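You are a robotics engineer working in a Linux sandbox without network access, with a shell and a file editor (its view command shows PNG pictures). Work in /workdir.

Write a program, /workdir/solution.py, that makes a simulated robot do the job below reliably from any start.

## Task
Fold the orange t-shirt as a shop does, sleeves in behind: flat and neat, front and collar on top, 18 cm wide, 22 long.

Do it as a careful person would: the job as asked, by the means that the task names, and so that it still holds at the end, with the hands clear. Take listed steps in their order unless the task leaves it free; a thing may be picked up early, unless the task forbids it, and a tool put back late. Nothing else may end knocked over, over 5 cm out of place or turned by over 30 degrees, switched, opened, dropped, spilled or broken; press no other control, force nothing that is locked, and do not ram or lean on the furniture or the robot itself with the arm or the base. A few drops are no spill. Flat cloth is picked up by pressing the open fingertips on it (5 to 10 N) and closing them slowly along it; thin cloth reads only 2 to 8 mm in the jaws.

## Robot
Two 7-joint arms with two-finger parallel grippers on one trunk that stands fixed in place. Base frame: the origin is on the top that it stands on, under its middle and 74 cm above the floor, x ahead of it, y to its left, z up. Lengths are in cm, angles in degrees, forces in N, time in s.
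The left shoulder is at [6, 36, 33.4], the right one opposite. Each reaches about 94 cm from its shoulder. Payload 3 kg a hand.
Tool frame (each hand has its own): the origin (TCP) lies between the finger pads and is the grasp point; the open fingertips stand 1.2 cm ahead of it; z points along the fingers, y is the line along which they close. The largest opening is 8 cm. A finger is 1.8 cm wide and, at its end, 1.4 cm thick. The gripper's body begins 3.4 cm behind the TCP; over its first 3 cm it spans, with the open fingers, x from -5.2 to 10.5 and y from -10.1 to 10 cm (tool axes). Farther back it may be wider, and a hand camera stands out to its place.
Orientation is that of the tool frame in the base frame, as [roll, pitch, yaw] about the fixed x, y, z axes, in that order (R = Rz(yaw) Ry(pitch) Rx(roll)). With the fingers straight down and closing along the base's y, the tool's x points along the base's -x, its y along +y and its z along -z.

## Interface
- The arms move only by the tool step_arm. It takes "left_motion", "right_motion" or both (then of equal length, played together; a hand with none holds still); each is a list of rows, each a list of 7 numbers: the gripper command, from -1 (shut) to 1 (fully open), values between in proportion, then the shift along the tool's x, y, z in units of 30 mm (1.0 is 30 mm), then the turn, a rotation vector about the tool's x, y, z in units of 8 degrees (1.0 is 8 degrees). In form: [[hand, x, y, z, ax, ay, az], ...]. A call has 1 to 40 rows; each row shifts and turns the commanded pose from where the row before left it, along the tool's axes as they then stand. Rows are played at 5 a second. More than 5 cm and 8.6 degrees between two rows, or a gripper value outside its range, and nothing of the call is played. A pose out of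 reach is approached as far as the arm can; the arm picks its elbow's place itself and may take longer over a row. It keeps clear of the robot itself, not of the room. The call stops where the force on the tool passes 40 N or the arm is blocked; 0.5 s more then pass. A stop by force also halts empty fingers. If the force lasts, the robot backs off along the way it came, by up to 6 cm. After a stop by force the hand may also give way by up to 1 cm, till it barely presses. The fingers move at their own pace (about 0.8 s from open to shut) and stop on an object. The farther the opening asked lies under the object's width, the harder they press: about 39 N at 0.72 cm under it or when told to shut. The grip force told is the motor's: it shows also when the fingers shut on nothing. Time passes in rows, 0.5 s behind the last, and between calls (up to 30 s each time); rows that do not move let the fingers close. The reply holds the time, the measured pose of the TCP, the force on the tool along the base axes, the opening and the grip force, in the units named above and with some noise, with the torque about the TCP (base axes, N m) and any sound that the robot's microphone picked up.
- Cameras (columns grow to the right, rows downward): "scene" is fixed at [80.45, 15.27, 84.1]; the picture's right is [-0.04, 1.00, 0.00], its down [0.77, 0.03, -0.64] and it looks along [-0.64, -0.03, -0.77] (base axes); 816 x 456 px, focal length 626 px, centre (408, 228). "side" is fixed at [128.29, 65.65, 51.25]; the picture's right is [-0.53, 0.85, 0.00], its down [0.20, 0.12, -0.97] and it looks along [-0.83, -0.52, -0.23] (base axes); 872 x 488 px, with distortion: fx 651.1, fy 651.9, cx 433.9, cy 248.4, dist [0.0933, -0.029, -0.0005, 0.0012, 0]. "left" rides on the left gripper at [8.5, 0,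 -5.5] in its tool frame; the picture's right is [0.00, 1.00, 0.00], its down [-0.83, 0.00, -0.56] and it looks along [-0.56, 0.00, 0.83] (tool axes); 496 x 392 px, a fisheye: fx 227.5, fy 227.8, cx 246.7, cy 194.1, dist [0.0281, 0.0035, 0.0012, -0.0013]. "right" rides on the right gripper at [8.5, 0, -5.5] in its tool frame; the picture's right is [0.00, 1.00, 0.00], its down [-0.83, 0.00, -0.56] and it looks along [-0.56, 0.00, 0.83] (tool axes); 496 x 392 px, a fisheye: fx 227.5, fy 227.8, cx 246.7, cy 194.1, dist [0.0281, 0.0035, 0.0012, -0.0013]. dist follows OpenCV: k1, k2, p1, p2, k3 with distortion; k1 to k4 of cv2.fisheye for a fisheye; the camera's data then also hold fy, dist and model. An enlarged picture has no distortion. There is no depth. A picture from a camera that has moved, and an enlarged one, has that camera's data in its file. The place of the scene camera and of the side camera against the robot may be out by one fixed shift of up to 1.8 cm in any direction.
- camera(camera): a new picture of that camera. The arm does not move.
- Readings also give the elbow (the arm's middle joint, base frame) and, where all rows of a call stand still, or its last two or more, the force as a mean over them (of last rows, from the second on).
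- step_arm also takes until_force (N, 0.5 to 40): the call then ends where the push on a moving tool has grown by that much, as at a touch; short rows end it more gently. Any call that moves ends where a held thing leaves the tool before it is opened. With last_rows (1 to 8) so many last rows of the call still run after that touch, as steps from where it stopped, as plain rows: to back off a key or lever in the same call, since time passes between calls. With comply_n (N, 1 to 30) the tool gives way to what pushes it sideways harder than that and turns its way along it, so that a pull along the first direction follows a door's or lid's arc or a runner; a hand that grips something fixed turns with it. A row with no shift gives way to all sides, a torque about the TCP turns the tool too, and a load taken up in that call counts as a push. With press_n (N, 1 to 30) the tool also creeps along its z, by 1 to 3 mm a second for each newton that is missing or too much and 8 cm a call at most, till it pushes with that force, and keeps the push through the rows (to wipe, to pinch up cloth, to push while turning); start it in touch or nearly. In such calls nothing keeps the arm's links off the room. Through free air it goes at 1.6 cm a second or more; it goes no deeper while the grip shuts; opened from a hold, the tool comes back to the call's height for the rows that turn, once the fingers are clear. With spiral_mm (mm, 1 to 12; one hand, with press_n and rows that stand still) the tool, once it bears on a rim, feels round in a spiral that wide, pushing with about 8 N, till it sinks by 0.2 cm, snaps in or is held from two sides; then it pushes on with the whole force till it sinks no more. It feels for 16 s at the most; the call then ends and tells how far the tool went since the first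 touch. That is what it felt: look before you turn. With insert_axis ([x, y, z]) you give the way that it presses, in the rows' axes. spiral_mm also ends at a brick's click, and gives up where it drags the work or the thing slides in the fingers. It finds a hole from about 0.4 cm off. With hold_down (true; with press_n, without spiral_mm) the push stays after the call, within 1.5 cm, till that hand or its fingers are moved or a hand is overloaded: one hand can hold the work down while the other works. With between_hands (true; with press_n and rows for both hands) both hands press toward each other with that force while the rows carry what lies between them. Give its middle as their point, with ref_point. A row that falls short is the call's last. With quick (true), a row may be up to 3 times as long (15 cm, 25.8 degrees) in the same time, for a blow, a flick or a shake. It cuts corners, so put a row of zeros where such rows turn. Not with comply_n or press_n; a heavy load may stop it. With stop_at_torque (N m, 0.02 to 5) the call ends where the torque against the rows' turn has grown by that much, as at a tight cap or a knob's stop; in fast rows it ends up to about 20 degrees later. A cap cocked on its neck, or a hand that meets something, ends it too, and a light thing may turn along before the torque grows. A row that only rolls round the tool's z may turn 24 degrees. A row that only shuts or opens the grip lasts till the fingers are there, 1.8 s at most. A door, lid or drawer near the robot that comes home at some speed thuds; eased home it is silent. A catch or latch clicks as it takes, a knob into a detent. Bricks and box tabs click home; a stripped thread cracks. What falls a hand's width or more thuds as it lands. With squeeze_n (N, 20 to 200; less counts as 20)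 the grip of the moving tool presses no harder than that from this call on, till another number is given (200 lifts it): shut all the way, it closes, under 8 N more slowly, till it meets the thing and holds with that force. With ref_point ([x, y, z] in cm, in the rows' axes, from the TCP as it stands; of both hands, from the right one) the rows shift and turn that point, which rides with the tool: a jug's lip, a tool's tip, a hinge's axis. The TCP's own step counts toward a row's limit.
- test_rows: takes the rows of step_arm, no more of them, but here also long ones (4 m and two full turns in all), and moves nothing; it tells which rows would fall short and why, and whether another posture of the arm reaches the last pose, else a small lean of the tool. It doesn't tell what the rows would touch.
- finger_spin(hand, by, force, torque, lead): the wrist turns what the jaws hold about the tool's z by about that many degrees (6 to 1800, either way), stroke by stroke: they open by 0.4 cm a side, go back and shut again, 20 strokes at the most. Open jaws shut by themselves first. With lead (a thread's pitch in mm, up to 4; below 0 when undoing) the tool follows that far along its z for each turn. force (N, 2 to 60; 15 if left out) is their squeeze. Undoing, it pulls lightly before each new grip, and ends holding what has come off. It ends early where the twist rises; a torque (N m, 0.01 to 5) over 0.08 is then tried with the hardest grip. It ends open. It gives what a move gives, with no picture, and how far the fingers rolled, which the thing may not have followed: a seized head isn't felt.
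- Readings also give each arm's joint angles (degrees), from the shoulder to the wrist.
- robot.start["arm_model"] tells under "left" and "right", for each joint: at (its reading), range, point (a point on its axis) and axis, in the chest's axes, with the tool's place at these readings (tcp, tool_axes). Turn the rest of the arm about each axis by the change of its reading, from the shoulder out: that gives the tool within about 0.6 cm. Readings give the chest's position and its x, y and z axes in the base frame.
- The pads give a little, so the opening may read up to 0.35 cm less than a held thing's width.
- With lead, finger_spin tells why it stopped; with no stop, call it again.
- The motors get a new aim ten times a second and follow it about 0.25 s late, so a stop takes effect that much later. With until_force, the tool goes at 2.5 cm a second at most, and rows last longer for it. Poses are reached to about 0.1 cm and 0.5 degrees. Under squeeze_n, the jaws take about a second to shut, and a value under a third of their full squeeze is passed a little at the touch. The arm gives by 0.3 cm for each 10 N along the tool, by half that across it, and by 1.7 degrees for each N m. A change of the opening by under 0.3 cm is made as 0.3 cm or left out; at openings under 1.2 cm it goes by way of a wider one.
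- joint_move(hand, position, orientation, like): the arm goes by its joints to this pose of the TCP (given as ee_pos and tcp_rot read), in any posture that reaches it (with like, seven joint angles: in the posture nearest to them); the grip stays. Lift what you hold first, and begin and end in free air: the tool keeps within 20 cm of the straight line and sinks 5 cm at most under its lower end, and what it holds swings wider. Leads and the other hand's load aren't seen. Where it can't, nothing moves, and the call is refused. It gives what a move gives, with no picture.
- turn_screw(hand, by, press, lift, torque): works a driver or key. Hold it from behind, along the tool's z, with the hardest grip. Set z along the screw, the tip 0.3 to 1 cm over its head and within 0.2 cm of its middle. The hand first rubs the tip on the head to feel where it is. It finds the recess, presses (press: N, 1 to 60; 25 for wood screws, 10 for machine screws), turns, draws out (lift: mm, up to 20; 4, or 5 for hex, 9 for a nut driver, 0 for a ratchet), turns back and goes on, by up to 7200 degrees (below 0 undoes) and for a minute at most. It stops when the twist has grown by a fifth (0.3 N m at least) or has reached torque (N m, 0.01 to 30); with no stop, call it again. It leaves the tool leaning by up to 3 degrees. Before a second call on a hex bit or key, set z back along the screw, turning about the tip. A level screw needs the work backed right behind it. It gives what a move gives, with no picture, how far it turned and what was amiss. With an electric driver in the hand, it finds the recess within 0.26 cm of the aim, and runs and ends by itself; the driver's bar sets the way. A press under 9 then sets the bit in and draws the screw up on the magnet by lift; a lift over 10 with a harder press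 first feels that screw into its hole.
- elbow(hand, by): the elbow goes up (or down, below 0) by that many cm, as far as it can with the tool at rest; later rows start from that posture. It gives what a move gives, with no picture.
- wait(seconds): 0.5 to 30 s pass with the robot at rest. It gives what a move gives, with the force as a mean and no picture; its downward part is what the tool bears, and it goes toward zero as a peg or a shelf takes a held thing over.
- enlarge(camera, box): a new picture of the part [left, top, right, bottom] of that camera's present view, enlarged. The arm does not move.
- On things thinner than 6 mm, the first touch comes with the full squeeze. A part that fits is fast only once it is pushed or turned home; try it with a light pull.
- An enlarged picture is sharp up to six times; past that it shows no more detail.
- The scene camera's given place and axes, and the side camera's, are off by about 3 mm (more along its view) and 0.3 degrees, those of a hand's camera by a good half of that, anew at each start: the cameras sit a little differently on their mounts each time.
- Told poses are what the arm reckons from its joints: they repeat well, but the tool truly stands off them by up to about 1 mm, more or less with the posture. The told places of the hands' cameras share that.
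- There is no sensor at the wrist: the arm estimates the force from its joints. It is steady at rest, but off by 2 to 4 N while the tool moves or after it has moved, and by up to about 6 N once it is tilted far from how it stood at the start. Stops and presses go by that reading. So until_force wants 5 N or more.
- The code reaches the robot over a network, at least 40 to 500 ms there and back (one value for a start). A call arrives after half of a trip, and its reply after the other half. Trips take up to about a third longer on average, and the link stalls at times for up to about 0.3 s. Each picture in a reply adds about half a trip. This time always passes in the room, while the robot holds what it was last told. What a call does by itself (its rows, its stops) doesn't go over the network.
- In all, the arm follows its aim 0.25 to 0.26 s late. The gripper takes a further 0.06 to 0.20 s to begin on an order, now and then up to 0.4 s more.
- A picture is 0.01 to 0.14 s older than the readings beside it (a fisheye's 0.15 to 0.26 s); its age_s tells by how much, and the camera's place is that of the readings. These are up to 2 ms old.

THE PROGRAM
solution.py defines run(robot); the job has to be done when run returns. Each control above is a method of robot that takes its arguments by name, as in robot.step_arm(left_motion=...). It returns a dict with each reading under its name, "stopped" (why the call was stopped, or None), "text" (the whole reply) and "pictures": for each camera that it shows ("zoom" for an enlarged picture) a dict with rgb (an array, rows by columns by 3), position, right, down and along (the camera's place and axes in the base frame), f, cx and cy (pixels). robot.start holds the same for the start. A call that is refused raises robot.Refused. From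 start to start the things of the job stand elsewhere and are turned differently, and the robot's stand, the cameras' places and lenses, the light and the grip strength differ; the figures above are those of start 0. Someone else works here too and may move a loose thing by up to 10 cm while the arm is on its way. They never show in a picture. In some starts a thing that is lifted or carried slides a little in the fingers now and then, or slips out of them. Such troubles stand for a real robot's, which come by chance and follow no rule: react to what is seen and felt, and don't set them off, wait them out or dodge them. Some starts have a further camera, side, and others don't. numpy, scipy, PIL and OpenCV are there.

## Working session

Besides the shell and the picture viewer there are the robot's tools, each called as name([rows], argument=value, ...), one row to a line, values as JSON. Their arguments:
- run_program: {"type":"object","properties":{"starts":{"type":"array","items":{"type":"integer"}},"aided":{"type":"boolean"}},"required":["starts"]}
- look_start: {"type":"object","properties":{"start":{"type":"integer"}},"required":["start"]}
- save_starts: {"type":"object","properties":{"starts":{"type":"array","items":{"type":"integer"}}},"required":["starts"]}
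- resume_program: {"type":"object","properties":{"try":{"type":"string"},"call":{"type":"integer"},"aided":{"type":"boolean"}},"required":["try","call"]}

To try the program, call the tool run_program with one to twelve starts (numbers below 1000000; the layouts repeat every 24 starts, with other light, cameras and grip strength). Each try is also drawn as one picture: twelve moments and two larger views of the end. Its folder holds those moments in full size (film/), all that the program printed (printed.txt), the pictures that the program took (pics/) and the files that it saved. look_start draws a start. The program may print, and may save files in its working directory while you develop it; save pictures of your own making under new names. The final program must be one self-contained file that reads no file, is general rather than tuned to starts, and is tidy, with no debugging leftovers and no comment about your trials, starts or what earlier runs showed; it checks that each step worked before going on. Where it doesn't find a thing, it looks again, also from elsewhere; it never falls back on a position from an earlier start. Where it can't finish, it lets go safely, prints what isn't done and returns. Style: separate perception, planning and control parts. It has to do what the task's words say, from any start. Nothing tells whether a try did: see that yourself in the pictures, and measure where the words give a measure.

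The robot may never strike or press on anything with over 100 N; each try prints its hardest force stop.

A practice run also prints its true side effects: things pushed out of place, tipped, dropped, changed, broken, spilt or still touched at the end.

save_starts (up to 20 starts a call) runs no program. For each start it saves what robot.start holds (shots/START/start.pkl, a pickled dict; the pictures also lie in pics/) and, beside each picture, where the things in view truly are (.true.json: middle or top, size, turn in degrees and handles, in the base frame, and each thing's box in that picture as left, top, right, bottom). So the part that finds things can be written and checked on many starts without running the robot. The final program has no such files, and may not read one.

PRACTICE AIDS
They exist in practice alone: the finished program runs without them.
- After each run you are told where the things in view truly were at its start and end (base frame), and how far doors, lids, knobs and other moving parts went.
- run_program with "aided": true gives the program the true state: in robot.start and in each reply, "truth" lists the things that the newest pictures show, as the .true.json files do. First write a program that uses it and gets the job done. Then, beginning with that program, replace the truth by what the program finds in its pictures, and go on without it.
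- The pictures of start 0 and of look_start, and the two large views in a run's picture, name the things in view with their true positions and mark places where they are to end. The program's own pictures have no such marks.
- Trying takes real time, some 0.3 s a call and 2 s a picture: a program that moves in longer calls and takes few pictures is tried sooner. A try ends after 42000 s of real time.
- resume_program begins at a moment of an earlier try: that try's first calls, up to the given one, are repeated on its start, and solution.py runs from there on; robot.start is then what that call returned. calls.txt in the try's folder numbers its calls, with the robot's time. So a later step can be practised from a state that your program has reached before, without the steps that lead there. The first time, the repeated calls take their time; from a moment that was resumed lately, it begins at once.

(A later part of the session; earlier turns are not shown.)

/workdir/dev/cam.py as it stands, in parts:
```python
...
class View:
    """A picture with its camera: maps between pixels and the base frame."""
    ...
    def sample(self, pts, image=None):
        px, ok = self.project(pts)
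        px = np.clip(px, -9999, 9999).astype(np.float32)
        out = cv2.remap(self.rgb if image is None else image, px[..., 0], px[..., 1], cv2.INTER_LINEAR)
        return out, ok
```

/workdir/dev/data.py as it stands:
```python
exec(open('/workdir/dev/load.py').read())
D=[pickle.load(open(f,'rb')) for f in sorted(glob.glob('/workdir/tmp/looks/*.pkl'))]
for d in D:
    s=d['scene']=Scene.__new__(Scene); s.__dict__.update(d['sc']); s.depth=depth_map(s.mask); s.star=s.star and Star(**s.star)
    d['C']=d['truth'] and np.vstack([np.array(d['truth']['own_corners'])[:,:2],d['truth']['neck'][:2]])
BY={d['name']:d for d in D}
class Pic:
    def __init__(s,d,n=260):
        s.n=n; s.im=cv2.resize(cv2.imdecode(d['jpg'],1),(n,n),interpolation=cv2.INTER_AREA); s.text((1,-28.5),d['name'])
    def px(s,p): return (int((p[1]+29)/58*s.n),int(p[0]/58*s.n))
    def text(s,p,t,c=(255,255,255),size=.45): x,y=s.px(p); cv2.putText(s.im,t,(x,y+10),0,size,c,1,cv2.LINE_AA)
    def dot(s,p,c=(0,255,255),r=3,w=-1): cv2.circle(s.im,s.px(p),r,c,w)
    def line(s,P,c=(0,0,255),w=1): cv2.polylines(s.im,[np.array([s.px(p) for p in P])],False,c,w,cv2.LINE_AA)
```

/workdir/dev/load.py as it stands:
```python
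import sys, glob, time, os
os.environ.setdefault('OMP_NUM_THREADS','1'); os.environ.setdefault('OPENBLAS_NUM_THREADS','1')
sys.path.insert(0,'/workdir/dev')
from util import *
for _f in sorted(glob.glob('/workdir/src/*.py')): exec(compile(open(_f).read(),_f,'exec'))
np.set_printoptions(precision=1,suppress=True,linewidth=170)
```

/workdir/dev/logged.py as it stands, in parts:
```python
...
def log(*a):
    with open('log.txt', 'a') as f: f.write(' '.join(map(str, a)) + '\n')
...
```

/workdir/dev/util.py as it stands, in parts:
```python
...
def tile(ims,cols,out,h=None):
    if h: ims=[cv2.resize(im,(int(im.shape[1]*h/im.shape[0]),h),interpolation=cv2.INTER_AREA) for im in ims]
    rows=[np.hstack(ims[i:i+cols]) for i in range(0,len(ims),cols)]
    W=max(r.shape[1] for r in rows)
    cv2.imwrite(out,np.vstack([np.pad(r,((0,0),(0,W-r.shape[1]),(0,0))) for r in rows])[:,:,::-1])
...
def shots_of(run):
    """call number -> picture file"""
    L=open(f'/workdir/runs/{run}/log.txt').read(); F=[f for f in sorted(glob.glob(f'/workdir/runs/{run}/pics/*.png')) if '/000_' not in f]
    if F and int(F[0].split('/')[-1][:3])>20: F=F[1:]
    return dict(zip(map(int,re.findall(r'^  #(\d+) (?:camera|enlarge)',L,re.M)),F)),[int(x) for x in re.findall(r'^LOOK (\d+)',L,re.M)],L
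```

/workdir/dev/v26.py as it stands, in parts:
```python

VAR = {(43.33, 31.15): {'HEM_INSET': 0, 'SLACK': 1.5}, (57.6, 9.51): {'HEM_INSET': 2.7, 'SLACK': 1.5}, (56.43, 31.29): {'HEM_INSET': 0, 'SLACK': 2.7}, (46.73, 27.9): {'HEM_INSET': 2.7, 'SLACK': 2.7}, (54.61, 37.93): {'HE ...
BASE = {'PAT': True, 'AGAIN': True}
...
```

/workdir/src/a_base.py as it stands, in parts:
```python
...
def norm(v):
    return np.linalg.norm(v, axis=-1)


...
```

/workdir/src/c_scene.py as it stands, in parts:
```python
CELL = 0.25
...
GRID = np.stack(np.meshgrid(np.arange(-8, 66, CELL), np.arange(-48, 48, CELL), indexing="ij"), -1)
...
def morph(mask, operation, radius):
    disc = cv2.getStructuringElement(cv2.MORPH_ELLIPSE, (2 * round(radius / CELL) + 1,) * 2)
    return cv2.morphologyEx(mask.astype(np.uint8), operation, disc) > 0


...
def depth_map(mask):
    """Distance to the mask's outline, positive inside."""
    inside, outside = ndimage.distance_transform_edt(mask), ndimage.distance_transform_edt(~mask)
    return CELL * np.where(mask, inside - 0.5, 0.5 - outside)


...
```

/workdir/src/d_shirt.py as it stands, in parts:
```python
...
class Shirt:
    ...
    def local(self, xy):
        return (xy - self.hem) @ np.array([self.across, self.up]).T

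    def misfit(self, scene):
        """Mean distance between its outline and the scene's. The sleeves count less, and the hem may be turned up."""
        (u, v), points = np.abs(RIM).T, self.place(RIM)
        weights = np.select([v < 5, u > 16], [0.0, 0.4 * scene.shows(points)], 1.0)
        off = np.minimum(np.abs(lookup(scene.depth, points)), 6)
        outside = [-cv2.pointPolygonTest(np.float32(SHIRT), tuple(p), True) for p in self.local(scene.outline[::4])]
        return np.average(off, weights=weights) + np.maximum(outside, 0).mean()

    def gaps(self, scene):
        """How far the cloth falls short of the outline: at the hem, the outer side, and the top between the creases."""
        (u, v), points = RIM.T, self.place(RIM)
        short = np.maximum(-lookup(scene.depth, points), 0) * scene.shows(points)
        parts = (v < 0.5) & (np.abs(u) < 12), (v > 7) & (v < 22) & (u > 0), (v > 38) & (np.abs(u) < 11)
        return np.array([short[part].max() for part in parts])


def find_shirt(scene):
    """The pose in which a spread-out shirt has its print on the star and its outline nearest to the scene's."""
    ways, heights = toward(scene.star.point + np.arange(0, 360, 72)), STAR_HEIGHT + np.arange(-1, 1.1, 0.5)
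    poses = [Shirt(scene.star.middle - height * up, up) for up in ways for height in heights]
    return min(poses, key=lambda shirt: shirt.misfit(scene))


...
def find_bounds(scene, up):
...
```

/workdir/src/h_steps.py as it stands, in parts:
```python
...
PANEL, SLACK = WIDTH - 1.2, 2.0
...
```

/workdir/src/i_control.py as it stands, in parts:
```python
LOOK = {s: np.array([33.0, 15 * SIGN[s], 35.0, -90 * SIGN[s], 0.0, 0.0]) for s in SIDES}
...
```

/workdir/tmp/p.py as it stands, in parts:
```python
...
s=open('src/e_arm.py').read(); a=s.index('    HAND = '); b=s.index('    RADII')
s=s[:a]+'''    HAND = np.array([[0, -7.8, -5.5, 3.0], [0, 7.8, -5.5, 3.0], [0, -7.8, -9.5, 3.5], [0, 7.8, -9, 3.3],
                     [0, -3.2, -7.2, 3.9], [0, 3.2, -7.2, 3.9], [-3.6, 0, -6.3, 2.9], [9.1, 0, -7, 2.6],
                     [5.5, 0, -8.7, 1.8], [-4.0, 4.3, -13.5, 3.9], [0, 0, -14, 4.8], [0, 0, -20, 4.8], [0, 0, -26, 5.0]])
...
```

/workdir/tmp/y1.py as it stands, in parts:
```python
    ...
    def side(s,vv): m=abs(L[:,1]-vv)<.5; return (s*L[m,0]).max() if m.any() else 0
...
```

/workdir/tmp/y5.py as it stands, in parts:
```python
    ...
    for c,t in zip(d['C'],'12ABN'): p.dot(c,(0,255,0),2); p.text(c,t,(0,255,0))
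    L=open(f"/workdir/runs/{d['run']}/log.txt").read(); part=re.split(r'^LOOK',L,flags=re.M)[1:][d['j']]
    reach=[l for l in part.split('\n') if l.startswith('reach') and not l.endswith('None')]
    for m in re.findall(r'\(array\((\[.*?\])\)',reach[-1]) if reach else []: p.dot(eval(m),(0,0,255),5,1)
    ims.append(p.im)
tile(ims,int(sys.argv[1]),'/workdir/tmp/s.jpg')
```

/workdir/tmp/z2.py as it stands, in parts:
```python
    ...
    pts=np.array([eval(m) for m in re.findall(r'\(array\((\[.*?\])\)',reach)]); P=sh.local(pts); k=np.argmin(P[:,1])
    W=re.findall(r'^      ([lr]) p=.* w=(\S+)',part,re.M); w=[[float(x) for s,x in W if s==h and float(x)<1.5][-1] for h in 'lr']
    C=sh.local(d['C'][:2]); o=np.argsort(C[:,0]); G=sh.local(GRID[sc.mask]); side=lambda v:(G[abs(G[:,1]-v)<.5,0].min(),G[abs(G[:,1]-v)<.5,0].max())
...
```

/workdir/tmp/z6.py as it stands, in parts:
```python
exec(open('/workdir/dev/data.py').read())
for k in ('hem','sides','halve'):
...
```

```bash
cd /workdir && cat > tmp/st1.py <<'E'
exec(open('/workdir/dev/data.py').read())
def heights(views,mask):
    box=tuple(slice(s.start-4,s.stop+4) for s in ndimage.find_objects(mask.astype(int))[0]); G=GRID[box]
    G=np.stack([cv2.resize(G[...,k],None,fx=2,fy=2) for k in (0,1)],-1)
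    grey=[np.log(cv2.GaussianBlur(v.rgb.astype(np.float32),(0,0),.6*v.focal[0]/227)[...,:2].sum(-1)+8) for v in views]
    blur=lambda a,s:cv2.GaussianBlur(a,(0,0),s*8)
    Z=np.arange(0,7.6,.1); S=[]
    for z in Z:
        a,b=[v.sample(np.dstack([G,np.full(G.shape[:2],z)]),g)[0] for v,g in zip(views,grey)]
        a,b=[x-blur(x,.7) for x in (a,b)]; a,b=[x/np.sqrt(blur(x*x,.7)+2e-5) for x in (a,b)]
        S.append(blur(a*b,1.0))
    S=np.array(S); return Z[S.argmax(0)],S.max(0),cv2.resize(mask[box].astype(np.uint8),None,fx=2,fy=2)>0,G
ims=[];out=[]
for d in D:
    if d['kind']!='halve' or d['failed'] or d['run'][:3] not in ('025','027'): continue
    P,N,L=shots_of(d['run']); n=N[d['j']]; V=[View(pic(P[n-2+k])) for k in (0,1)]
    H,S,M,G=heights(V,d['scene'].mask); ok=(ndimage.distance_transform_edt(M)>8)
    Hm=ndimage.median_filter(H,9); out.append((d['truth']['top_z'],*np.percentile(Hm[ok&(S>.3)],[50,90,98]),(S[ok]>.3).mean()))
    im=cv2.applyColorMap(np.uint8(np.clip(Hm/6.5,0,1)*255),cv2.COLORMAP_TURBO); im[S<.3]//=3; im[~M]=0; c=np.zeros((200,220,3),np.uint8); im=im[:200,:220]; c[:im.shape[0],:im.shape[1]]=im
    cv2.putText(c,f"{d['name']} z{d['truth']['top_z']}",(2,196),0,.45,(255,255,255),1); ims.append(c)
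print(V[0].pos,V[1].pos); o=np.array(out); print(np.corrcoef(o.T)[0],o.mean(0)); tile(ims,7,'/workdir/tmp/s.jpg')
E
python3 tmp/st1.py
```

```text
[33.1 23.7 41.7] [ 32.9 -23.4  41.7]
[ 1.   0.8  0.5  0.1 -0.2] [4.6 3.  4.3 6.9 0.9]
```

View /workdir/tmp/s.jpg

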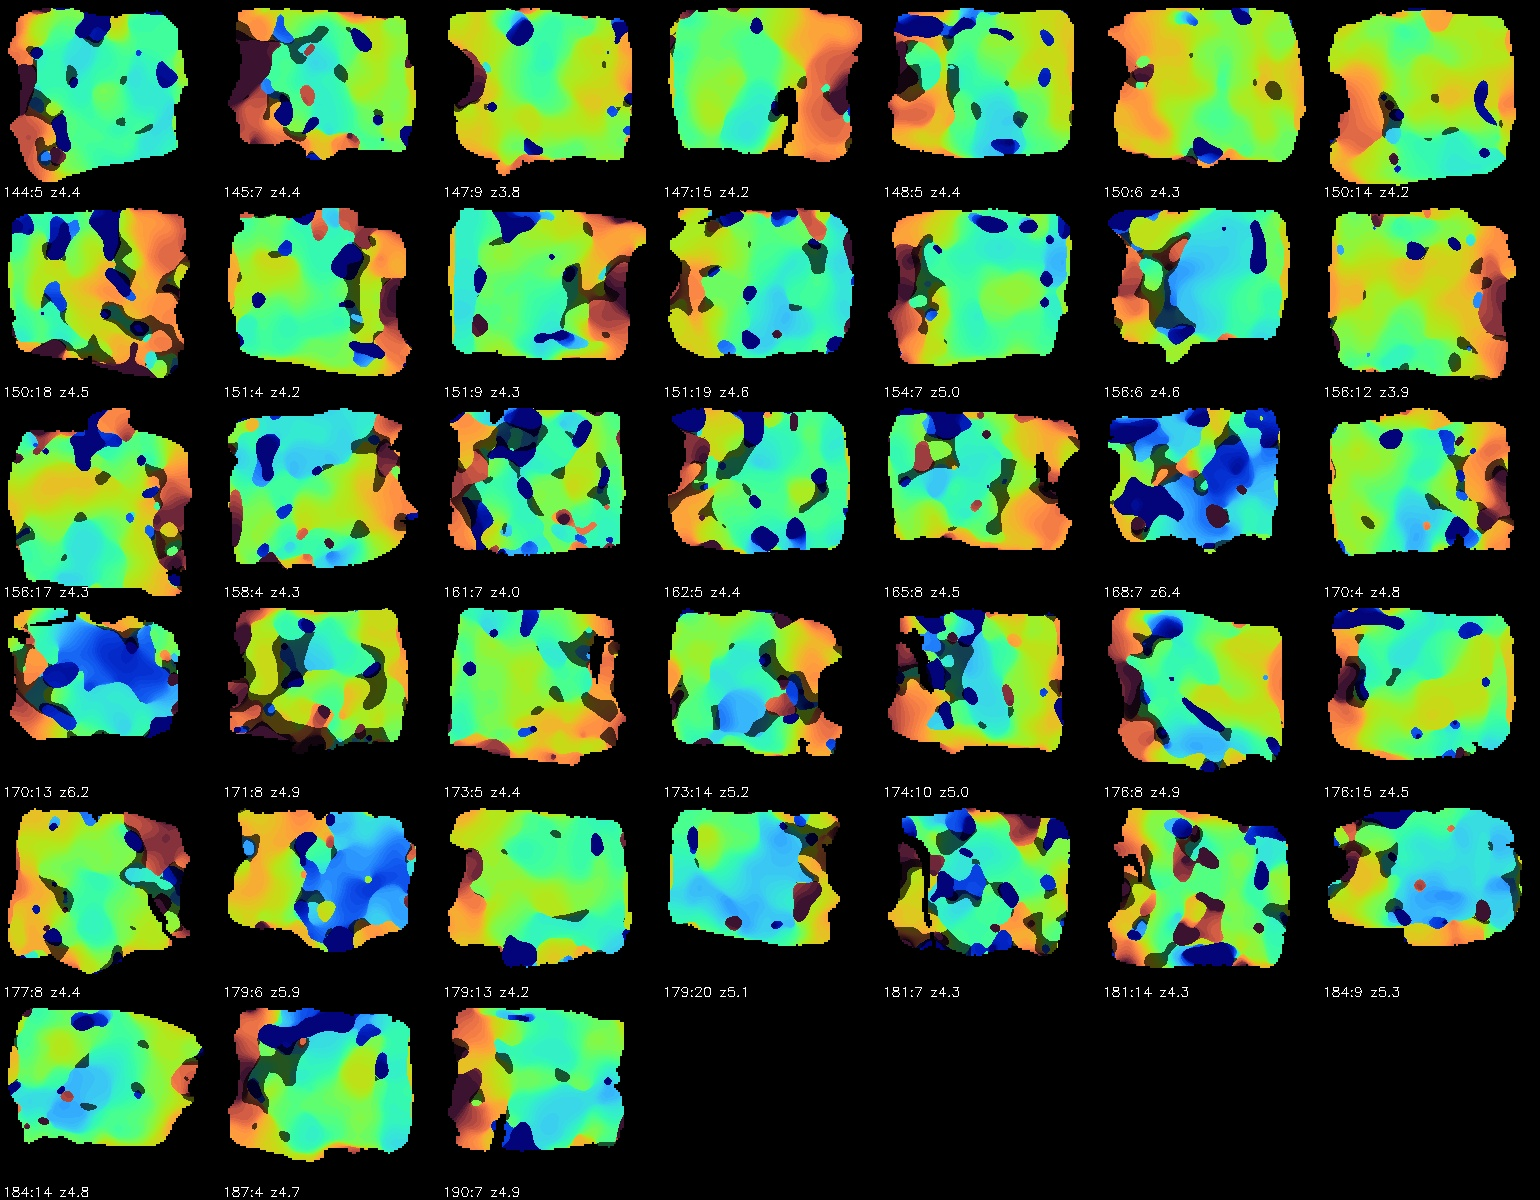

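```bash
cd /workdir && cat > tmp/q1.py <<'E'
exec(open('/workdir/dev/data.py').read())
rows=[]
for i,d in enumerate(D):
    if d['kind']!='halve' or d['failed'] or not d['truth']: continue
    k=i-1
    while D[k]['failed']: k-=1
    s=D[k]; f=D[k-1]
    if s['kind']!='sides': continue
    up=[0,np.sign((d['C'][4]-d['scene'].centre)[1])]; b=find_bounds(d['scene'],up); sb=find_bounds(s['scene'],up)
    sc=f['scene']
    if not sc.star or not s['scene'].star: continue
    sh=find_shirt(sc); g=sh.gaps(sc)
    L=open(f"/workdir/runs/{d['run']}/log.txt").read(); parts=re.split(r'^LOOK',L,flags=re.M)[1:]
    def grips(j): W=re.findall(r'^      ([lr]) p=.* w=(\S+)',parts[j],re.M); return [[float(x) for s,x in W if s==h and float(x)<1.9][-1] for h in 'lr']
    w1=grips(f['j']); w1=w1 if up[1]<0 else w1[::-1]; w2=grips(d['j']-1)
    rows.append(dict(name=d['name'],inset='2.7' in L[:40].split('SLACK')[0],farea=sc.area,fmis=sh.misfit(sc),ghem=g[0],gside=g[1],gtop=g[2],ftrue=sc.star.trueness,fz=f['truth']['top_z'],whem=w1[0],wsh=w1[1],
      sw=sb.width,sl=sb.length,sfill=sb.filled,sarea=s['scene'].area,soff=sb.off_centre,strue=s['scene'].star.trueness,sz=s['truth']['top_z'],w2=min(w2),W2=max(w2),
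      pw=b.width,pl=b.length,pfill=b.filled,parea=d['scene'].area,poff=min(b.off_centre,5),pz=d['truth']['top_z']))
pickle.dump(rows,open('/workdir/tmp/q1.pkl','wb'))
K=[k for k in rows[0] if k!='name']; X=np.array([[float(r[k]) for k in K] for r in rows]); print(len(rows))
print(' '*8+' '.join(f'{k:>5}' for k in K))
for r,x in zip(rows,X): print(f"{r['name']:8}"+' '.join(f'{v:5.0f}' if v>100 else f'{v:5.1f}' if v>3 else f'{v:5.2f}' for v in x))
C=np.corrcoef(X.T)
for t in ('sfill','sz','pw','pfill','poff','pz'): print(f'{t:8}'+' '.join(f'{v:5.2f}' for v in C[K.index(t)]))
E
python3 tmp/q1.py
```

```text
49
        inset farea  fmis  ghem gside  gtop ftrue    fz  whem   wsh    sw    sl sfill sarea  soff strue    sz    w2    W2    pw    pl pfill parea  poff    pz
122:4    0.00  1310  1.21  1.97  0.00  1.10  0.61  2.70  0.32  0.32  16.1  42.7  0.92   633  0.99  0.61  2.80  0.65  0.79  17.5  22.6  0.87   345  1.09   4.4
125:17   0.00  1212  0.78   5.3  1.06  0.94  0.92   3.4  0.40  0.33  16.0  40.7  0.92   601  1.33  0.56   3.4  0.73  0.75  17.7  21.3  0.86   324  1.42   5.2
129:7    0.00  1265  1.02  2.97  0.59  1.61  0.62   3.1  0.23  0.31  20.4  43.2  0.83   728  2.09  0.60  2.90  0.59  0.62  19.2  22.5  0.87   370  1.40   4.4
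131:7    0.00  1185  1.13   5.0  1.62  0.69  0.55  2.80  0.36  0.39  16.3  42.0  0.91   618  0.83  0.54   3.4  0.63  0.72  16.8  21.9  0.83   305  0.78   4.9
133:5    0.00  1312  0.71  2.44  0.00  0.88  0.60  2.50  0.50  0.34  16.2  42.2  0.90   614  0.93  0.63   3.4  0.65  0.68  17.5  21.4  0.86   323  0.83   5.0
135:7    0.00  1205  1.15   3.6  1.04  1.63  0.59   3.4  0.35  0.35  18.6  41.8  0.82   636  0.70  0.60   3.4  0.60  0.68  18.2  21.8  0.80   319  0.08   5.1
136:6    0.00  1102  1.90   7.7  0.00  1.85  0.61   4.1  0.38  0.38  18.1  40.8  0.86   634   3.7  0.59   4.4  0.48  0.61  18.8  22.0  0.84   342   3.3   5.5
140:16   0.00  1214  1.21   6.3  0.49  0.12  0.61   4.0  0.34  0.30  17.6  42.1  0.80   586  2.88  0.56   3.6  0.60  0.70  16.6  22.5  0.78   279  2.22   6.1
142:6    0.00  1162  2.16   5.2  0.00  2.18  0.57   3.7  0.31  0.19  19.1  41.8  0.84   663  2.27  0.56   3.3  0.53  0.68  18.1  22.9  0.85   352   3.5   4.8
143:12   0.00  1045   4.9   7.0  0.00   4.6  0.51   4.9  0.36  0.24  19.1  41.0  0.88   690   4.9  0.44   5.2  0.55  0.61  23.0  23.1  0.77   409   5.0   5.3
143:21   0.00  1031   3.4   6.2  0.00   4.3  0.57   4.1  0.23  0.33  17.0  40.7  0.84   583   3.8  0.51   5.4  0.41  0.47  17.8  23.3  0.79   328   4.7   6.2
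144:5    0.00  1259  0.71   4.2  0.00  0.49  0.59   3.4  0.30  0.30  20.2  42.9  0.85   736  0.13  0.60   3.4  0.55  0.67  21.8  22.4  0.80   389  1.74   4.4
145:7    0.00  1285  0.89   4.0  0.70  1.34  0.62  2.80  0.27  0.35  17.2  42.0  0.90   648  1.03  0.60  2.90  0.59  0.62  18.8  23.4  0.84   370  1.66   4.4
147:9    0.00  1192  1.27   3.8  2.55  1.40  0.59   3.7  0.22  0.32  18.7  42.2  0.86   679  1.14  0.55   3.2  0.51  0.58  20.8  22.8  0.82   389  2.19   3.8
147:15   0.00  1193  1.40   3.8   3.1  1.47  0.60   3.6  0.35  0.35  17.3  41.6  0.92   661  0.35  0.58  2.70  0.45  0.58  19.0  24.0  0.88   387  0.12   4.2
148:5    0.00  1244  0.74   3.3  0.00  0.53  0.60  2.70  0.31  0.47  17.8  42.0  0.93   689  0.00  0.60  3.00  0.59  0.70  18.8  23.2  0.90   392  0.65   4.4
150:6    0.00  1199  1.37   5.0  0.00  1.61  0.61   3.4  0.30  0.39  19.9  42.9  0.85   723  1.06  0.59   3.2  0.75  0.78  20.2  24.1  0.86   417  0.28   4.3
150:14   0.00  1186  1.00   4.7  1.51  1.52  0.52  2.90  0.27  0.36  21.0  41.4  0.85   739  0.73  0.60   3.4  0.69  0.72  22.1  23.3  0.86   443  0.12   4.2
150:18   0.00  1323  0.59  2.25  0.27  1.30  0.63  2.80  0.24  0.33  18.2  42.3  0.92   704  0.77  0.57  2.50  0.63  0.69  21.0  22.7  0.85   405  0.45   4.5
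151:4    0.00  1288  1.00  1.84  1.37  1.96  0.59  2.90  0.29  0.32  19.9  43.7  0.81   709  0.82  0.55  2.70  0.55  0.67  21.0  23.0  0.82   394  0.30   4.2
151:9    0.00  1274  1.47  2.95  1.64  1.15  0.59  2.90  0.32  0.40  18.5  43.0  0.91   723  0.53  0.61  2.40  0.51  0.65  18.9  24.5  0.87   403  0.67   4.3
151:19   0.00  1201  1.21   4.3  0.55  2.72  0.58   3.5  0.27  0.32  17.9  41.5  0.87   643  0.75  0.52   3.4  0.44  0.46  18.8  23.2  0.89   385  1.12   4.6
154:7    0.00  1317  0.68  2.56  0.00  1.35  0.57   3.2  0.38  0.34  20.5  42.4  0.85   735  0.06  0.62  2.90  0.56  0.67  19.9  22.6  0.86   387  0.99   5.0
156:6    0.00  1194  0.75   4.5  1.07  0.92  0.61   3.4  0.47  0.36  17.9  40.4  0.84   608  1.34  0.58   4.0  0.57  0.62  19.3  22.6  0.79   345  2.56   4.6
156:12   0.00  1330  0.74  2.25  0.71  1.37  0.62   3.5  0.34  0.34  20.1  42.2  0.90   762  1.18  0.61  2.50  0.62  0.65  21.4  23.4  0.86   429  1.27   3.9
156:17   0.00  1144  1.49   3.4  0.00  1.06  0.63   3.1  0.36  0.34  21.2  42.2  0.84   753  2.13  0.60  2.40  0.55  0.68  23.0  23.1  0.80   422   3.1   4.3
158:4    0.00  1229  0.94   4.1  0.00  1.64  0.61   3.6  0.33  0.33  20.0  42.7  0.85   722  0.73  0.55   3.2  0.50  0.57  19.8  23.5  0.85   392  1.09   4.3
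161:7    0.00  1284  0.80   3.3  1.19  0.89  0.61  2.80  0.32  0.44  17.7  42.8  0.92   698  1.41  0.61  3.00  0.61  0.75  18.5  22.1  0.89   362  1.40   4.0
162:5    0.00  1191  0.96   5.1  0.47  1.96  0.61   3.2  0.40  0.38  16.8  41.7  0.90   629  0.52  0.58   3.5  0.61  0.67  18.2  22.7  0.88   361  1.38   4.4
165:8    0.00  1193  0.98   4.8  2.09  1.49  0.59   3.2  0.32  0.36  17.1  40.8  0.90   629  0.48  0.51   4.7  0.61  0.68  17.1  24.0  0.87   349  1.12   4.5
168:7    0.00  1200  0.77   3.3  0.00  1.35  0.58  3.00  0.20  0.30  18.1  40.9  0.80   590  0.76  0.54   4.4  0.55  0.65  18.2  21.5  0.83   321   3.5   6.4
170:4    1.00  1280  0.80   3.4  1.20  1.17  0.59   3.3  0.31  0.34  18.7  41.0  0.85   648  0.08  0.53   3.2  0.62  0.70  18.2  23.0  0.87   363  0.08   4.8
170:13   1.00  1236  1.30   3.9  2.23  1.17  0.53   4.0  0.25  0.39  16.8  41.1  0.87   599  0.84  0.49   3.8  0.64  0.70  16.5  21.5  0.85   293  0.42   6.2
171:8    0.00  1171  0.71   5.8  0.89  1.48  0.62   3.1  0.35  0.52  16.5  40.7  0.89   596  0.48  0.57   4.6  0.56  0.59  18.2  22.5  0.85   345  1.37   4.9
173:5    1.00  1233  1.09   4.5  1.94  1.22  0.60   4.5  0.28  0.31  17.9  42.7  0.90   690  0.99  0.59  2.60  0.62  0.70  19.5  22.2  0.85   358  1.53   4.4
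173:14   1.00  1312  0.86  2.18  0.23  1.01  0.57  2.60  0.31  0.42  19.2  42.0  0.84   677  1.03  0.59  3.00  0.67  0.70  18.2  21.9  0.84   331  0.24   5.2
174:10   0.00  1261  0.74   3.6  0.00  1.22  0.60   3.1  0.24  0.31  17.3  42.0  0.91   659  0.50  0.60  2.80  0.64  0.64  18.1  22.0  0.86   328  0.31   5.0
176:8    1.00  1189  1.18   4.3  0.00  1.23  0.62   3.5  0.42  0.34  18.0  41.5  0.91   674  0.44  0.57   3.4  0.57  0.65  20.1  22.4  0.83   373  0.49   4.9
176:15   1.00  1278  1.07   3.0  0.00  1.31  0.60  2.90  0.34  0.34  17.5  42.9  0.93   699  0.40  0.59  2.90  0.57  0.80  19.0  23.5  0.88   391  0.50   4.5
177:8    0.00  1166  1.47   5.8  2.11  1.45  0.62   3.4  0.33  0.48  19.7  41.3  0.83   677  1.74  0.19   4.0  0.63  0.69  20.4  22.8  0.81   372   3.3   4.4
179:6    1.00  1201  0.88   5.5  0.37  1.43  0.59   3.6  0.25  0.35  17.6  39.3  0.82   566  2.04  0.55   3.9  0.60  0.82  17.9  22.7  0.82   333   3.0   5.9
179:13   1.00  1288  0.72   4.1  0.51  1.70  0.56   3.4  0.34  0.39  17.5  42.5  0.90   663  0.29  0.55   3.6  0.60  0.72  19.7  23.0  0.83   376  1.38   4.2
179:20   1.00  1285  0.81   3.3  0.74  0.58  0.60   3.9  0.33  0.35  17.0  42.7  0.86   625  2.37  0.57   3.5  0.67  0.69  16.9  21.4  0.87   312  2.41   5.1
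181:7    0.00  1285  0.86  2.88  0.62  0.46  0.61   3.2  0.48  0.35  17.1  42.5  0.92   670  0.32  0.63  2.60  0.51  0.58  18.4  22.2  0.87   343  0.16   4.3
181:14   0.00  1278  0.86   3.9  0.04  0.89  0.59   3.7  0.32  0.38  17.9  43.7  0.90   708  0.41  0.62  2.80  0.64  0.74  20.0  22.5  0.87   385  1.03   4.3
184:9    1.00  1194  1.21  2.77  1.91  1.88  0.59  2.30  0.46  0.41  17.2  41.7  0.85   605  1.37  0.58   4.0  0.67  0.69  17.3  24.2  0.82   341   3.2   5.3
184:14   1.00  1252  1.25   3.4  2.30  1.18  0.61   3.7  0.35  0.46  16.9  42.3  0.90   643  1.31  0.53   3.4  0.57  0.62  17.0  24.4  0.84   349  1.67   4.8
187:4    0.00  1258  0.62   3.5  0.00  1.41  0.59   3.2  0.36  0.34  17.4  42.3  0.92   678  0.77  0.58   3.5  0.67  0.67  19.2  23.0  0.86   380  1.83   4.7
190:7    1.00  1298  0.70   4.6  0.52  0.66  0.61  2.60  0.22  0.42  17.5  41.1  0.85   610  0.15  0.53   4.1  0.62  0.81  17.9  22.0  0.90   350  0.08   4.9
sfill   -0.02  0.27 -0.13 -0.20  0.08 -0.15  0.24 -0.15  0.25  0.21 -0.51  0.21  1.00  0.14 -0.33  0.25 -0.31  0.11  0.07 -0.07  0.10  0.55  0.18 -0.36 -0.42
sz       0.05 -0.68  0.50  0.67 -0.03  0.52 -0.18  0.33 -0.01  0.08 -0.25 -0.67 -0.31 -0.60  0.49 -0.47  1.00 -0.15 -0.21 -0.21 -0.07 -0.40 -0.36  0.60  0.60
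pw      -0.29 -0.12  0.22 -0.02 -0.17  0.26 -0.12  0.15 -0.08 -0.22  0.76  0.24 -0.07  0.77  0.08 -0.05 -0.21 -0.12 -0.10  1.00  0.23 -0.27  0.84  0.10 -0.49
pfill    0.06  0.52 -0.46 -0.37  0.03 -0.31  0.18 -0.39 -0.08  0.25 -0.24  0.23  0.55  0.14 -0.54  0.29 -0.40  0.16  0.20 -0.27  0.04  1.00  0.16 -0.60 -0.38
poff    -0.11 -0.66  0.63  0.51 -0.15  0.53 -0.08  0.46 -0.00 -0.25  0.04 -0.37 -0.36 -0.26  0.79 -0.38  0.60 -0.29 -0.26  0.10  0.04 -0.60 -0.12  1.00  0.41
pz       0.24 -0.36  0.28  0.36 -0.19  0.19 -0.06  0.25 -0.10 -0.12 -0.31 -0.56 -0.42 -0.70  0.42 -0.17  0.60 -0.03 -0.03 -0.49 -0.38 -0.38 -0.70  0.41  1.00
```

```bash
cd /workdir; cat > dev/toy.py <<'E'
import mujoco, numpy as np, cv2
from functools import lru_cache
S=0.1  # 1 cm = 0.1 units, gravity scaled
@lru_cache(None)
def model(inner,outer,c,mu,mucc,r=.2,seg=1.1):
    def chain(name,L,x0):
        n=max(round(L/seg),2); l=L/n; k=c**3*S**3*(1/S)*98.1/(l*S)  # B=c^3*w, w=1kg/cm*g
        s=''
        for i in range(n):
            s+=f'<body name="{name}{i}" pos="{x0*S if i==0 else 0} 0 {-l*S if i else 0}"><joint type="hinge" axis="0 1 0" stiffness="{k}" damping="{k*.03}" armature="0.002"/><geom type="capsule" fromto="0 0 0 0 0 {-l*S}" size="{r*S}" mass="{l}" friction="{mucc}"/>'
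        return s+f'<site name="{name}" pos="0 0 {-l*S}"/>'+'</body>'*n
    xml=f'''<mujoco><option timestep="0.002" gravity="0 0 -98.1" integrator="implicitfast" viscosity="0" cone="elliptic" impratio="3"/><default><geom solref="0.008 1"/></default><worldbody><geom type="plane" size="20 20 1" friction="{mu}" priority="1"/>
    <body name="root" pos="0 0 0"><joint type="slide" axis="1 0 0"/><joint type="slide" axis="0 0 1"/><joint type="hinge" axis="0 1 0"/><inertial pos="0 0 0" mass="1e5" diaginertia="1e5 1e5 1e5"/>{chain("a",inner,-.25)}{chain("b",outer,.25)}</body></worldbody></mujoco>'''
    return mujoco.MjModel.from_xml_string(xml)
def run(stages,inner=22.3,outer=5.7,c=2.2,mu=.8,mucc=.6,speed=12.,frames=False):
    m=model(inner,outer,c,mu,mucc); m.body_gravcomp[1]=0; d=mujoco.MjData(m); P=np.array(stages,float); P[:,2]=np.radians(P[:,2]); P[:,:2]*=S
    T=np.r_[0,np.cumsum(np.ceil(np.linalg.norm(np.diff(P[:,:2],axis=0),axis=1)/S/(speed/5)+1e-6)*.2)]; t=np.arange(0,T[-1]+1.2,.002)
    Q=np.stack([np.interp(t-.2,T,p) for p in P.T],1); from scipy.ndimage import gaussian_filter1d as g; Q=g(Q,40,axis=0,mode='nearest'); V=np.gradient(Q,.002,axis=0)
    ia=[i for i in range(m.nbody) if m.body(i).name[0]=='a']; ib=[i for i in range(m.nbody) if m.body(i).name[0]=='b']
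    shape=lambda:np.vstack([d.site_xpos[0],d.xpos[ia[::-1]],d.xpos[ib],d.site_xpos[1]])[:,[0,2]]/S
    F=[]; M=np.array([m.body_mass[1]*98.1])
    for i in range(len(t)):
        d.qpos[:3]=Q[i]; d.qvel[:3]=V[i]; d.qfrc_applied[1]=m.body_subtreemass[1]*98.1
        d.xfrc_applied[2:,:3]=-1.5*m.body_mass[2:,None]*d.cvel[2:,3:]*0 if 0 else 0
        mujoco.mj_step(m,d)
        if frames and i%150==0: F.append(shape())
    s=shape(); return dict(tip_in=s[0,0],crease=s[:,0].min(),tip_out=s[-1,0],right=s[:,0].max(),F=F+[s])
def old(PANEL=16.8,SLACK=1.5): return [(0,36,0),(-.5,31.5,0),(SLACK-11,23.5,0),(SLACK-PANEL-5.2,PANEL,0),(SLACK-PANEL-1,PANEL,0),(SLACK/2-10,7.3,0),(-6,3,5),(0,2.2,15)]
def draw(list_of_F,path,k=11):
    ims=[]
    for F in list_of_F:
        im=np.full((26*k,34*k,3),255,np.uint8)
        for x in range(-25,6,5): cv2.line(im,((x+27)*k,0),((x+27)*k,26*k),(225,225,225),1)
        for j,s in enumerate(F):
            col=cv2.applyColorMap(np.uint8([[255*j/len(F)]]),cv2.COLORMAP_JET)[0,0].tolist() if j<len(F)-1 else (0,0,0)
            cv2.polylines(im,[np.int32(np.c_[s[:,0]+27,25-s[:,1]]*k)],False,col,1+(j==len(F)-1),cv2.LINE_AA)
        ims.append(im)
    while len(ims)%4: ims.append(ims[0]*0)
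    cv2.imwrite(path,np.vstack([np.hstack(ims[i:i+4]) for i in range(0,len(ims),4)]))
E
cat > tmp/t1.py <<'E'
import sys,time; sys.path.insert(0,'/workdir/dev'); from toy import *
L=[]
for c,mu,mucc in ((1.6,.8,.6),(2.4,.8,.6),(2.4,.5,.8)):
  for i,o in ((20.3,7.2),(22.3,5.7),(24.3,4.2),(29,13)):
    t=time.time(); r=run(old(),i,o,c,mu,mucc,frames=True); L.append(r.pop('F')); print(c,mu,i,o,{k:round(float(v),1) for k,v in r.items()},round(time.time()-t,1))
draw(L,'/workdir/tmp/s.png')
E
python3 tmp/t1.py
```

```text
1.6 0.8 20.3 7.2 {'tip_in': -14.9, 'crease': -17.1, 'tip_out': -6.3, 'right': 0.2} 0.3
1.6 0.8 22.3 5.7 {'tip_in': -11.7, 'crease': -16.2, 'tip_out': -4.8, 'right': 0.2} 0.2
1.6 0.8 24.3 4.2 {'tip_in': -9.0, 'crease': -16.0, 'tip_out': -3.2, 'right': 0.2} 0.2
1.6 0.8 29 13 {'tip_in': -3.8, 'crease': -16.0, 'tip_out': -12.3, 'right': 0.2} 0.8
2.4 0.8 20.3 7.2 {'tip_in': -14.9, 'crease': -16.6, 'tip_out': -6.3, 'right': 0.2} 0.1
2.4 0.8 22.3 5.7 {'tip_in': -11.7, 'crease': -16.0, 'tip_out': -4.8, 'right': 0.2} 0.2
2.4 0.8 24.3 4.2 {'tip_in': -9.0, 'crease': -15.6, 'tip_out': -3.3, 'right': 0.2} 0.2
2.4 0.8 29 13 {'tip_in': -3.8, 'crease': -15.7, 'tip_out': -12.3, 'right': 0.2} 0.6
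2.4 0.5 20.3 7.2 {'tip_in': -14.9, 'crease': -16.6, 'tip_out': -6.3, 'right': 0.2} 0.2
2.4 0.5 22.3 5.7 {'tip_in': -11.7, 'crease': -16.0, 'tip_out': -4.8, 'right': 0.2} 0.2
2.4 0.5 24.3 4.2 {'tip_in': -9.0, 'crease': -15.6, 'tip_out': -3.3, 'right': 0.2} 0.2
2.4 0.5 29 13 {'tip_in': -3.8, 'crease': -15.7, 'tip_out': -12.3, 'right': 0.2} 0.7
```

View /workdir/tmp/s.png

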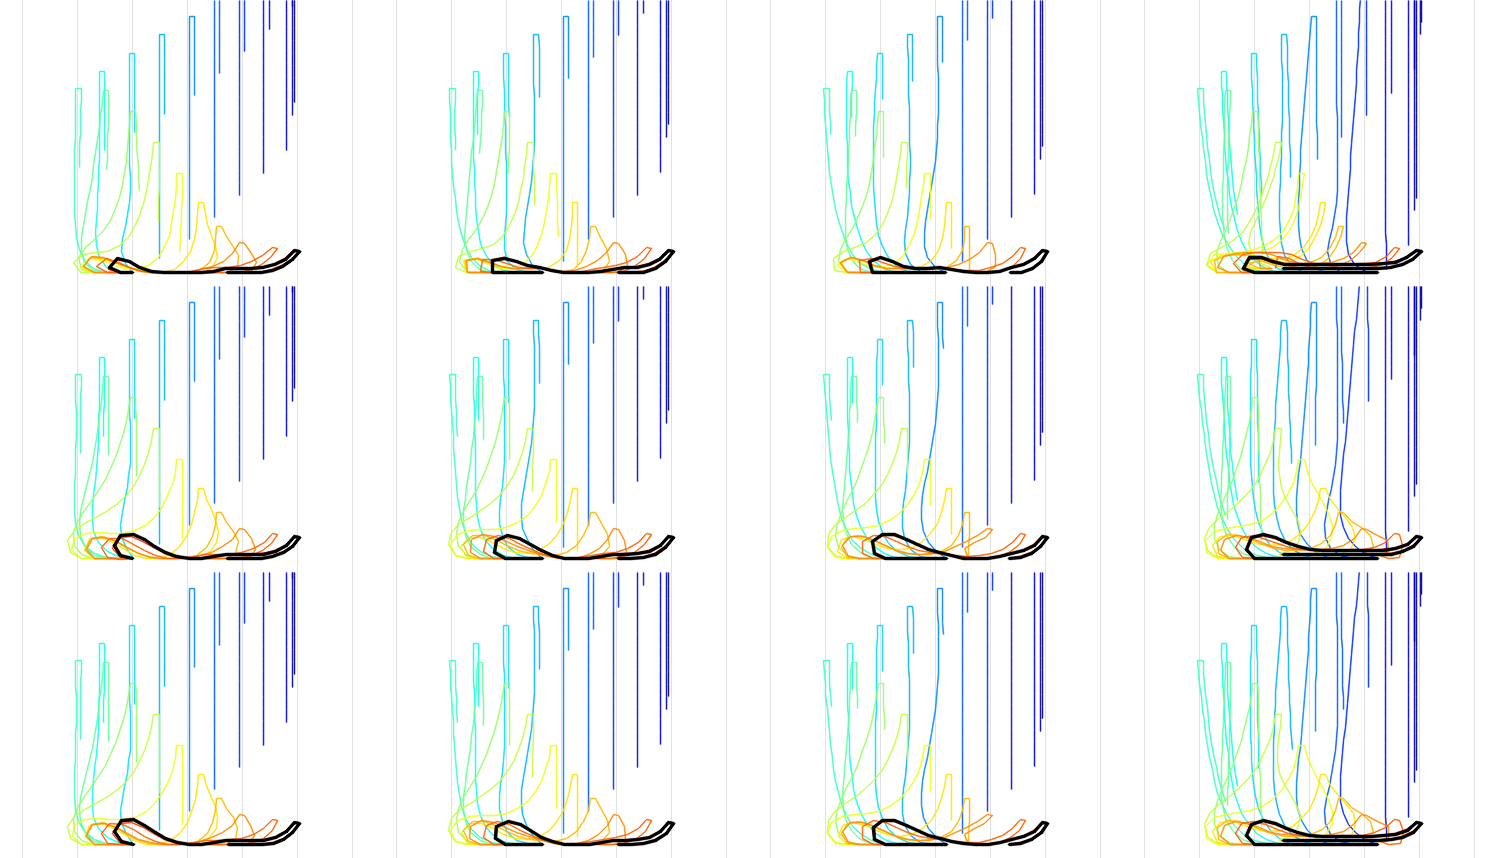

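```bash
cd /workdir && cat > tmp/q2.py <<'E'
exec(open('/workdir/dev/data.py').read())
R=[]
for i,e in enumerate(D):
    if e['kind']!='sides' or e['failed']: continue
    d=D[i-1]; sc=d['scene']
    if not sc.star: continue
    sh=find_shirt(sc)
    if sh.misfit(sc)>1.6: continue
    L=open(f"/workdir/runs/{d['run']}/log.txt").read(); part=re.split(r'^LOOK',L,flags=re.M)[1:][d['j']]; var=eval(L.split('\n')[0][8:])
    reach=[l for l in part.split('\n') if l.startswith('reach') and not l.endswith('None')][-1]
    pts=np.array([eval(m) for m in re.findall(r'\(array\((\[.*?\])\)',reach)]); P=sh.local(pts); P=P[np.argsort(P[:,1])]
    W=re.findall(r'^      ([lr]) p=.* w=(\S+)',part,re.M); w=[[float(x) for s,x in W if s==h and float(x)<1.5][-1] for h in 'lr']; w=w if sh.up[1]<0 else w[::-1]
    G=sh.local(GRID[sc.mask]); side=lambda v:(G[abs(G[:,1]-v)<.5,0].min(),G[abs(G[:,1]-v)<.5,0].max()); C=sh.local(d['C'][:2]); o=np.argsort(C[:,0])
    s=e['scene']; X=GRID[s.mask]; y=X[:,1]*np.sign(sh.up[1]); y=y-y.min(); end=min(s.edge-4.5,42); ed=lambda v:X[abs(y-v)<.5,0]-end
    shift={'023':.4,'025':0}.get(d['run'][:3],None); shift=var['SLACK']+.25 if shift is None else shift
    b=find_bounds(s,[0,sh.up[1]]); st=(s.star.middle[0]-end) if s.star else -7.5
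    R.append(dict(name=e['name'],sign=np.sign(sh.up[1]),shift=shift,inset=var.get('HEM_INSET',0)>0,lin=P[0,0]-side(9)[0],lout=side(9)[1]-P[0,0],lin20=P[0,0]-side(19)[0],pv=P[0,1],sv=P[1,1],w=w[0],cin_v=C[o][0,1],cout_v=C[o][1,1],
      in_hem=(ed(3).min()+ed(10).min())/2,in_mid=ed(21).min(),in_top=ed(34).min(),out_hem=ed(3).max(),out_mid=ed(21).max(),out_top=ed(34).max(),c_out=e['C'][o[1],0]-end,star=st,fill=b.filled,z=e['truth']['top_z']))
K=['sign','shift','inset','lin','lout','pv','w','cin_v','cout_v']; X=np.array([[float(r[k]) for k in K] for r in R]); print(len(R),dict(zip(K,X.mean(0).round(2).tolist())))
Z=np.c_[X-X.mean(0),np.ones(len(X))]
for t in 'in_hem in_mid in_top out_hem out_mid out_top c_out star fill z'.split():
    y=np.array([r[t] for r in R]); b=np.linalg.lstsq(Z,y,rcond=None)[0]; res=y-Z@b; se=np.sqrt(np.diag(np.linalg.inv(Z.T@Z))*res.var()*len(y)/(len(y)-Z.shape[1]))
    print(f'{t:8} mean {b[-1]:6.2f} sd {y.std():.2f}->{res.std():.2f} ',' '.join(f'{k}={v:.2f}({v/s:.0f})' for k,v,s in zip(K,b,se) if abs(v/s)>1.5))
for sg in (1,-1): print(sg,{k:round(float(np.mean([r[k] for r in R if r['sign']==sg and not r['inset']])),2) for k in R[0] if k!='name'})
E
python3 tmp/q2.py
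```

```text
48 {'sign': -0.17, 'shift': 1.08, 'inset': 0.29, 'lin': 22.81, 'lout': 6.33, 'pv': 6.06, 'w': 0.32, 'cin_v': 4.46, 'cout_v': 4.0}
in_hem   mean -15.51 sd 1.40->1.14  lin=0.35(2) lout=0.53(2) w=4.87(2) cin_v=0.22(2)
in_mid   mean -15.59 sd 0.89->0.67  sign=0.21(2) shift=0.22(2) lin=0.20(2) w=4.44(3) cin_v=0.10(2)
in_top   mean -14.83 sd 0.84->0.65  sign=0.27(2) shift=0.29(2)
out_hem  mean   1.23 sd 0.84->0.70  shift=-0.24(-2) lout=-0.26(-2) cin_v=-0.10(-2)
out_mid  mean   0.72 sd 0.95->0.80  
out_top  mean   1.12 sd 0.43->0.37  lin=0.16(2)
c_out    mean  -2.38 sd 2.71->2.15  lout=-0.83(-2) cout_v=0.50(2)
star     mean  -7.70 sd 0.73->0.58  shift=0.26(2) cin_v=-0.10(-2)
fill     mean   0.87 sd 0.04->0.04  w=0.18(2)
z        mean   3.37 sd 0.66->0.43  pv=0.14(2) cin_v=0.07(2) cout_v=0.10(2)
1 {'sign': 1.0, 'shift': 0.36, 'inset': 0.0, 'lin': 23.31, 'lout': 5.89, 'lin20': 23.68, 'pv': 5.11, 'sv': 39.86, 'w': 0.32, 'cin_v': 4.92, 'cout_v': 3.54, 'in_hem': -15.77, 'in_mid': -15.6, 'in_top': -14.83, 'out_hem': 1.35, 'out_mid': 0.92, 'out_top': 1.27, 'c_out': -2.39, 'star': -7.57, 'fill': 0.87, 'z': 3.23}
-1 {'sign': -1.0, 'shift': 0.72, 'inset': 0.0, 'lin': 22.35, 'lout': 6.85, 'lin20': 23.4, 'pv': 5.29, 'sv': 39.55, 'w': 0.33, 'cin_v': 4.1, 'cout_v': 4.72, 'in_hem': -15.74, 'in_mid': -15.95, 'in_top': -15.21, 'out_hem': 1.16, 'out_mid': 0.78, 'out_top': 1.0, 'c_out': -1.48, 'star': -7.81, 'fill': 0.88, 'z': 3.34}
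```

```bash
cd /workdir && cat > tmp/st2.py <<'E'
exec(open('/workdir/dev/data.py').read())
def scores(views,mask,fine,pre):
    box=ndimage.find_objects(mask.astype(int))[0]; G=GRID[box]
    grey=[np.log(cv2.GaussianBlur(v.rgb.astype(np.float32),(0,0),pre).sum(-1)+8) for v in views]
    blur=lambda a,s:cv2.GaussianBlur(a,(0,0),s/CELL)
    Z=np.arange(0,7.6,.1); S=[]
    for z in Z:
        a,b=[v.sample(np.dstack([G,np.full(G.shape[:2],z)]),g)[0] for v,g in zip(views,grey)]
        a,b=[x-blur(x,fine) for x in (a,b)]; a,b=[x/np.sqrt(blur(x*x,fine)+2e-5) for x in (a,b)]
        S.append(a*b)
    return Z,np.array(S),box
items=[]
for d in D:
    if d['kind']!='halve' or d['failed'] or not d['truth']: continue
    try: P,N,L=shots_of(d['run']); n=N[d['j']]; items.append((d,[View(pic(P[n-2+k])) for k in (0,1)]))
    except Exception as e: pass
print(len(items)); y=np.array([d['truth']['top_z'] for d,_ in items]); A=np.array([d['scene'].area for d,_ in items])
for fine,pre in ((.5,.6),(.8,.7),(1.2,.8)):
    SS=[scores(V,d['scene'].mask,fine,pre) for d,V in items]
    for agg,zs in ((1.,1),(1.5,2),(2.2,3)):
        o=[]
        for (Z,S,box),(d,_) in zip(SS,items):
            S=ndimage.gaussian_filter(S,(zs,agg/CELL,agg/CELL)); H=Z[S.argmax(0)]; ok=depth_map(morph(d['scene'].mask,cv2.MORPH_CLOSE,1.5))[box]>2; ok&=S.max(0)>np.percentile(S.max(0)[ok],25)
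            o.append([H[ok].mean(),*np.percentile(H[ok],[50,75,90,97])])
        o=np.array(o); print(fine,agg,np.corrcoef(np.c_[y,o].T)[0,1:].round(2).tolist(),o.mean(0).round(1).tolist(),'resid',np.std(y-o[:,3]).round(2))
E
python3 tmp/st2.py
```

```text
49
0.5 1.0 [0.79, 0.81, 0.84, 0.58, 0.2] [3.1, 3.2, 3.7, 4.4, 5.8] resid 0.84
0.5 1.5 [0.83, 0.8, 0.88, 0.81, 0.38] [3.1, 3.1, 3.7, 4.0, 4.8] resid 0.58
0.5 2.2 [0.83, 0.8, 0.87, 0.81, 0.54] [3.1, 3.2, 3.6, 4.0, 4.4] resid 0.61
0.8 1.0 [0.8, 0.82, 0.89, 0.5, -0.01] [3.2, 3.2, 3.7, 4.5, 6.3] resid 0.92
0.8 1.5 [0.83, 0.81, 0.9, 0.87, 0.43] [3.1, 3.2, 3.6, 4.0, 4.8] resid 0.46
0.8 2.2 [0.82, 0.81, 0.88, 0.89, 0.55] [3.1, 3.2, 3.6, 3.9, 4.3] resid 0.41
1.2 1.0 [0.76, 0.82, 0.88, 0.27, -0.15] [3.3, 3.2, 3.7, 5.0, 6.9] resid 1.18
1.2 1.5 [0.83, 0.82, 0.89, 0.72, 0.36] [3.1, 3.2, 3.6, 4.0, 4.9] resid 0.69
1.2 2.2 [0.82, 0.83, 0.88, 0.89, 0.49] [3.1, 3.2, 3.5, 3.8, 4.2] resid 0.4
```

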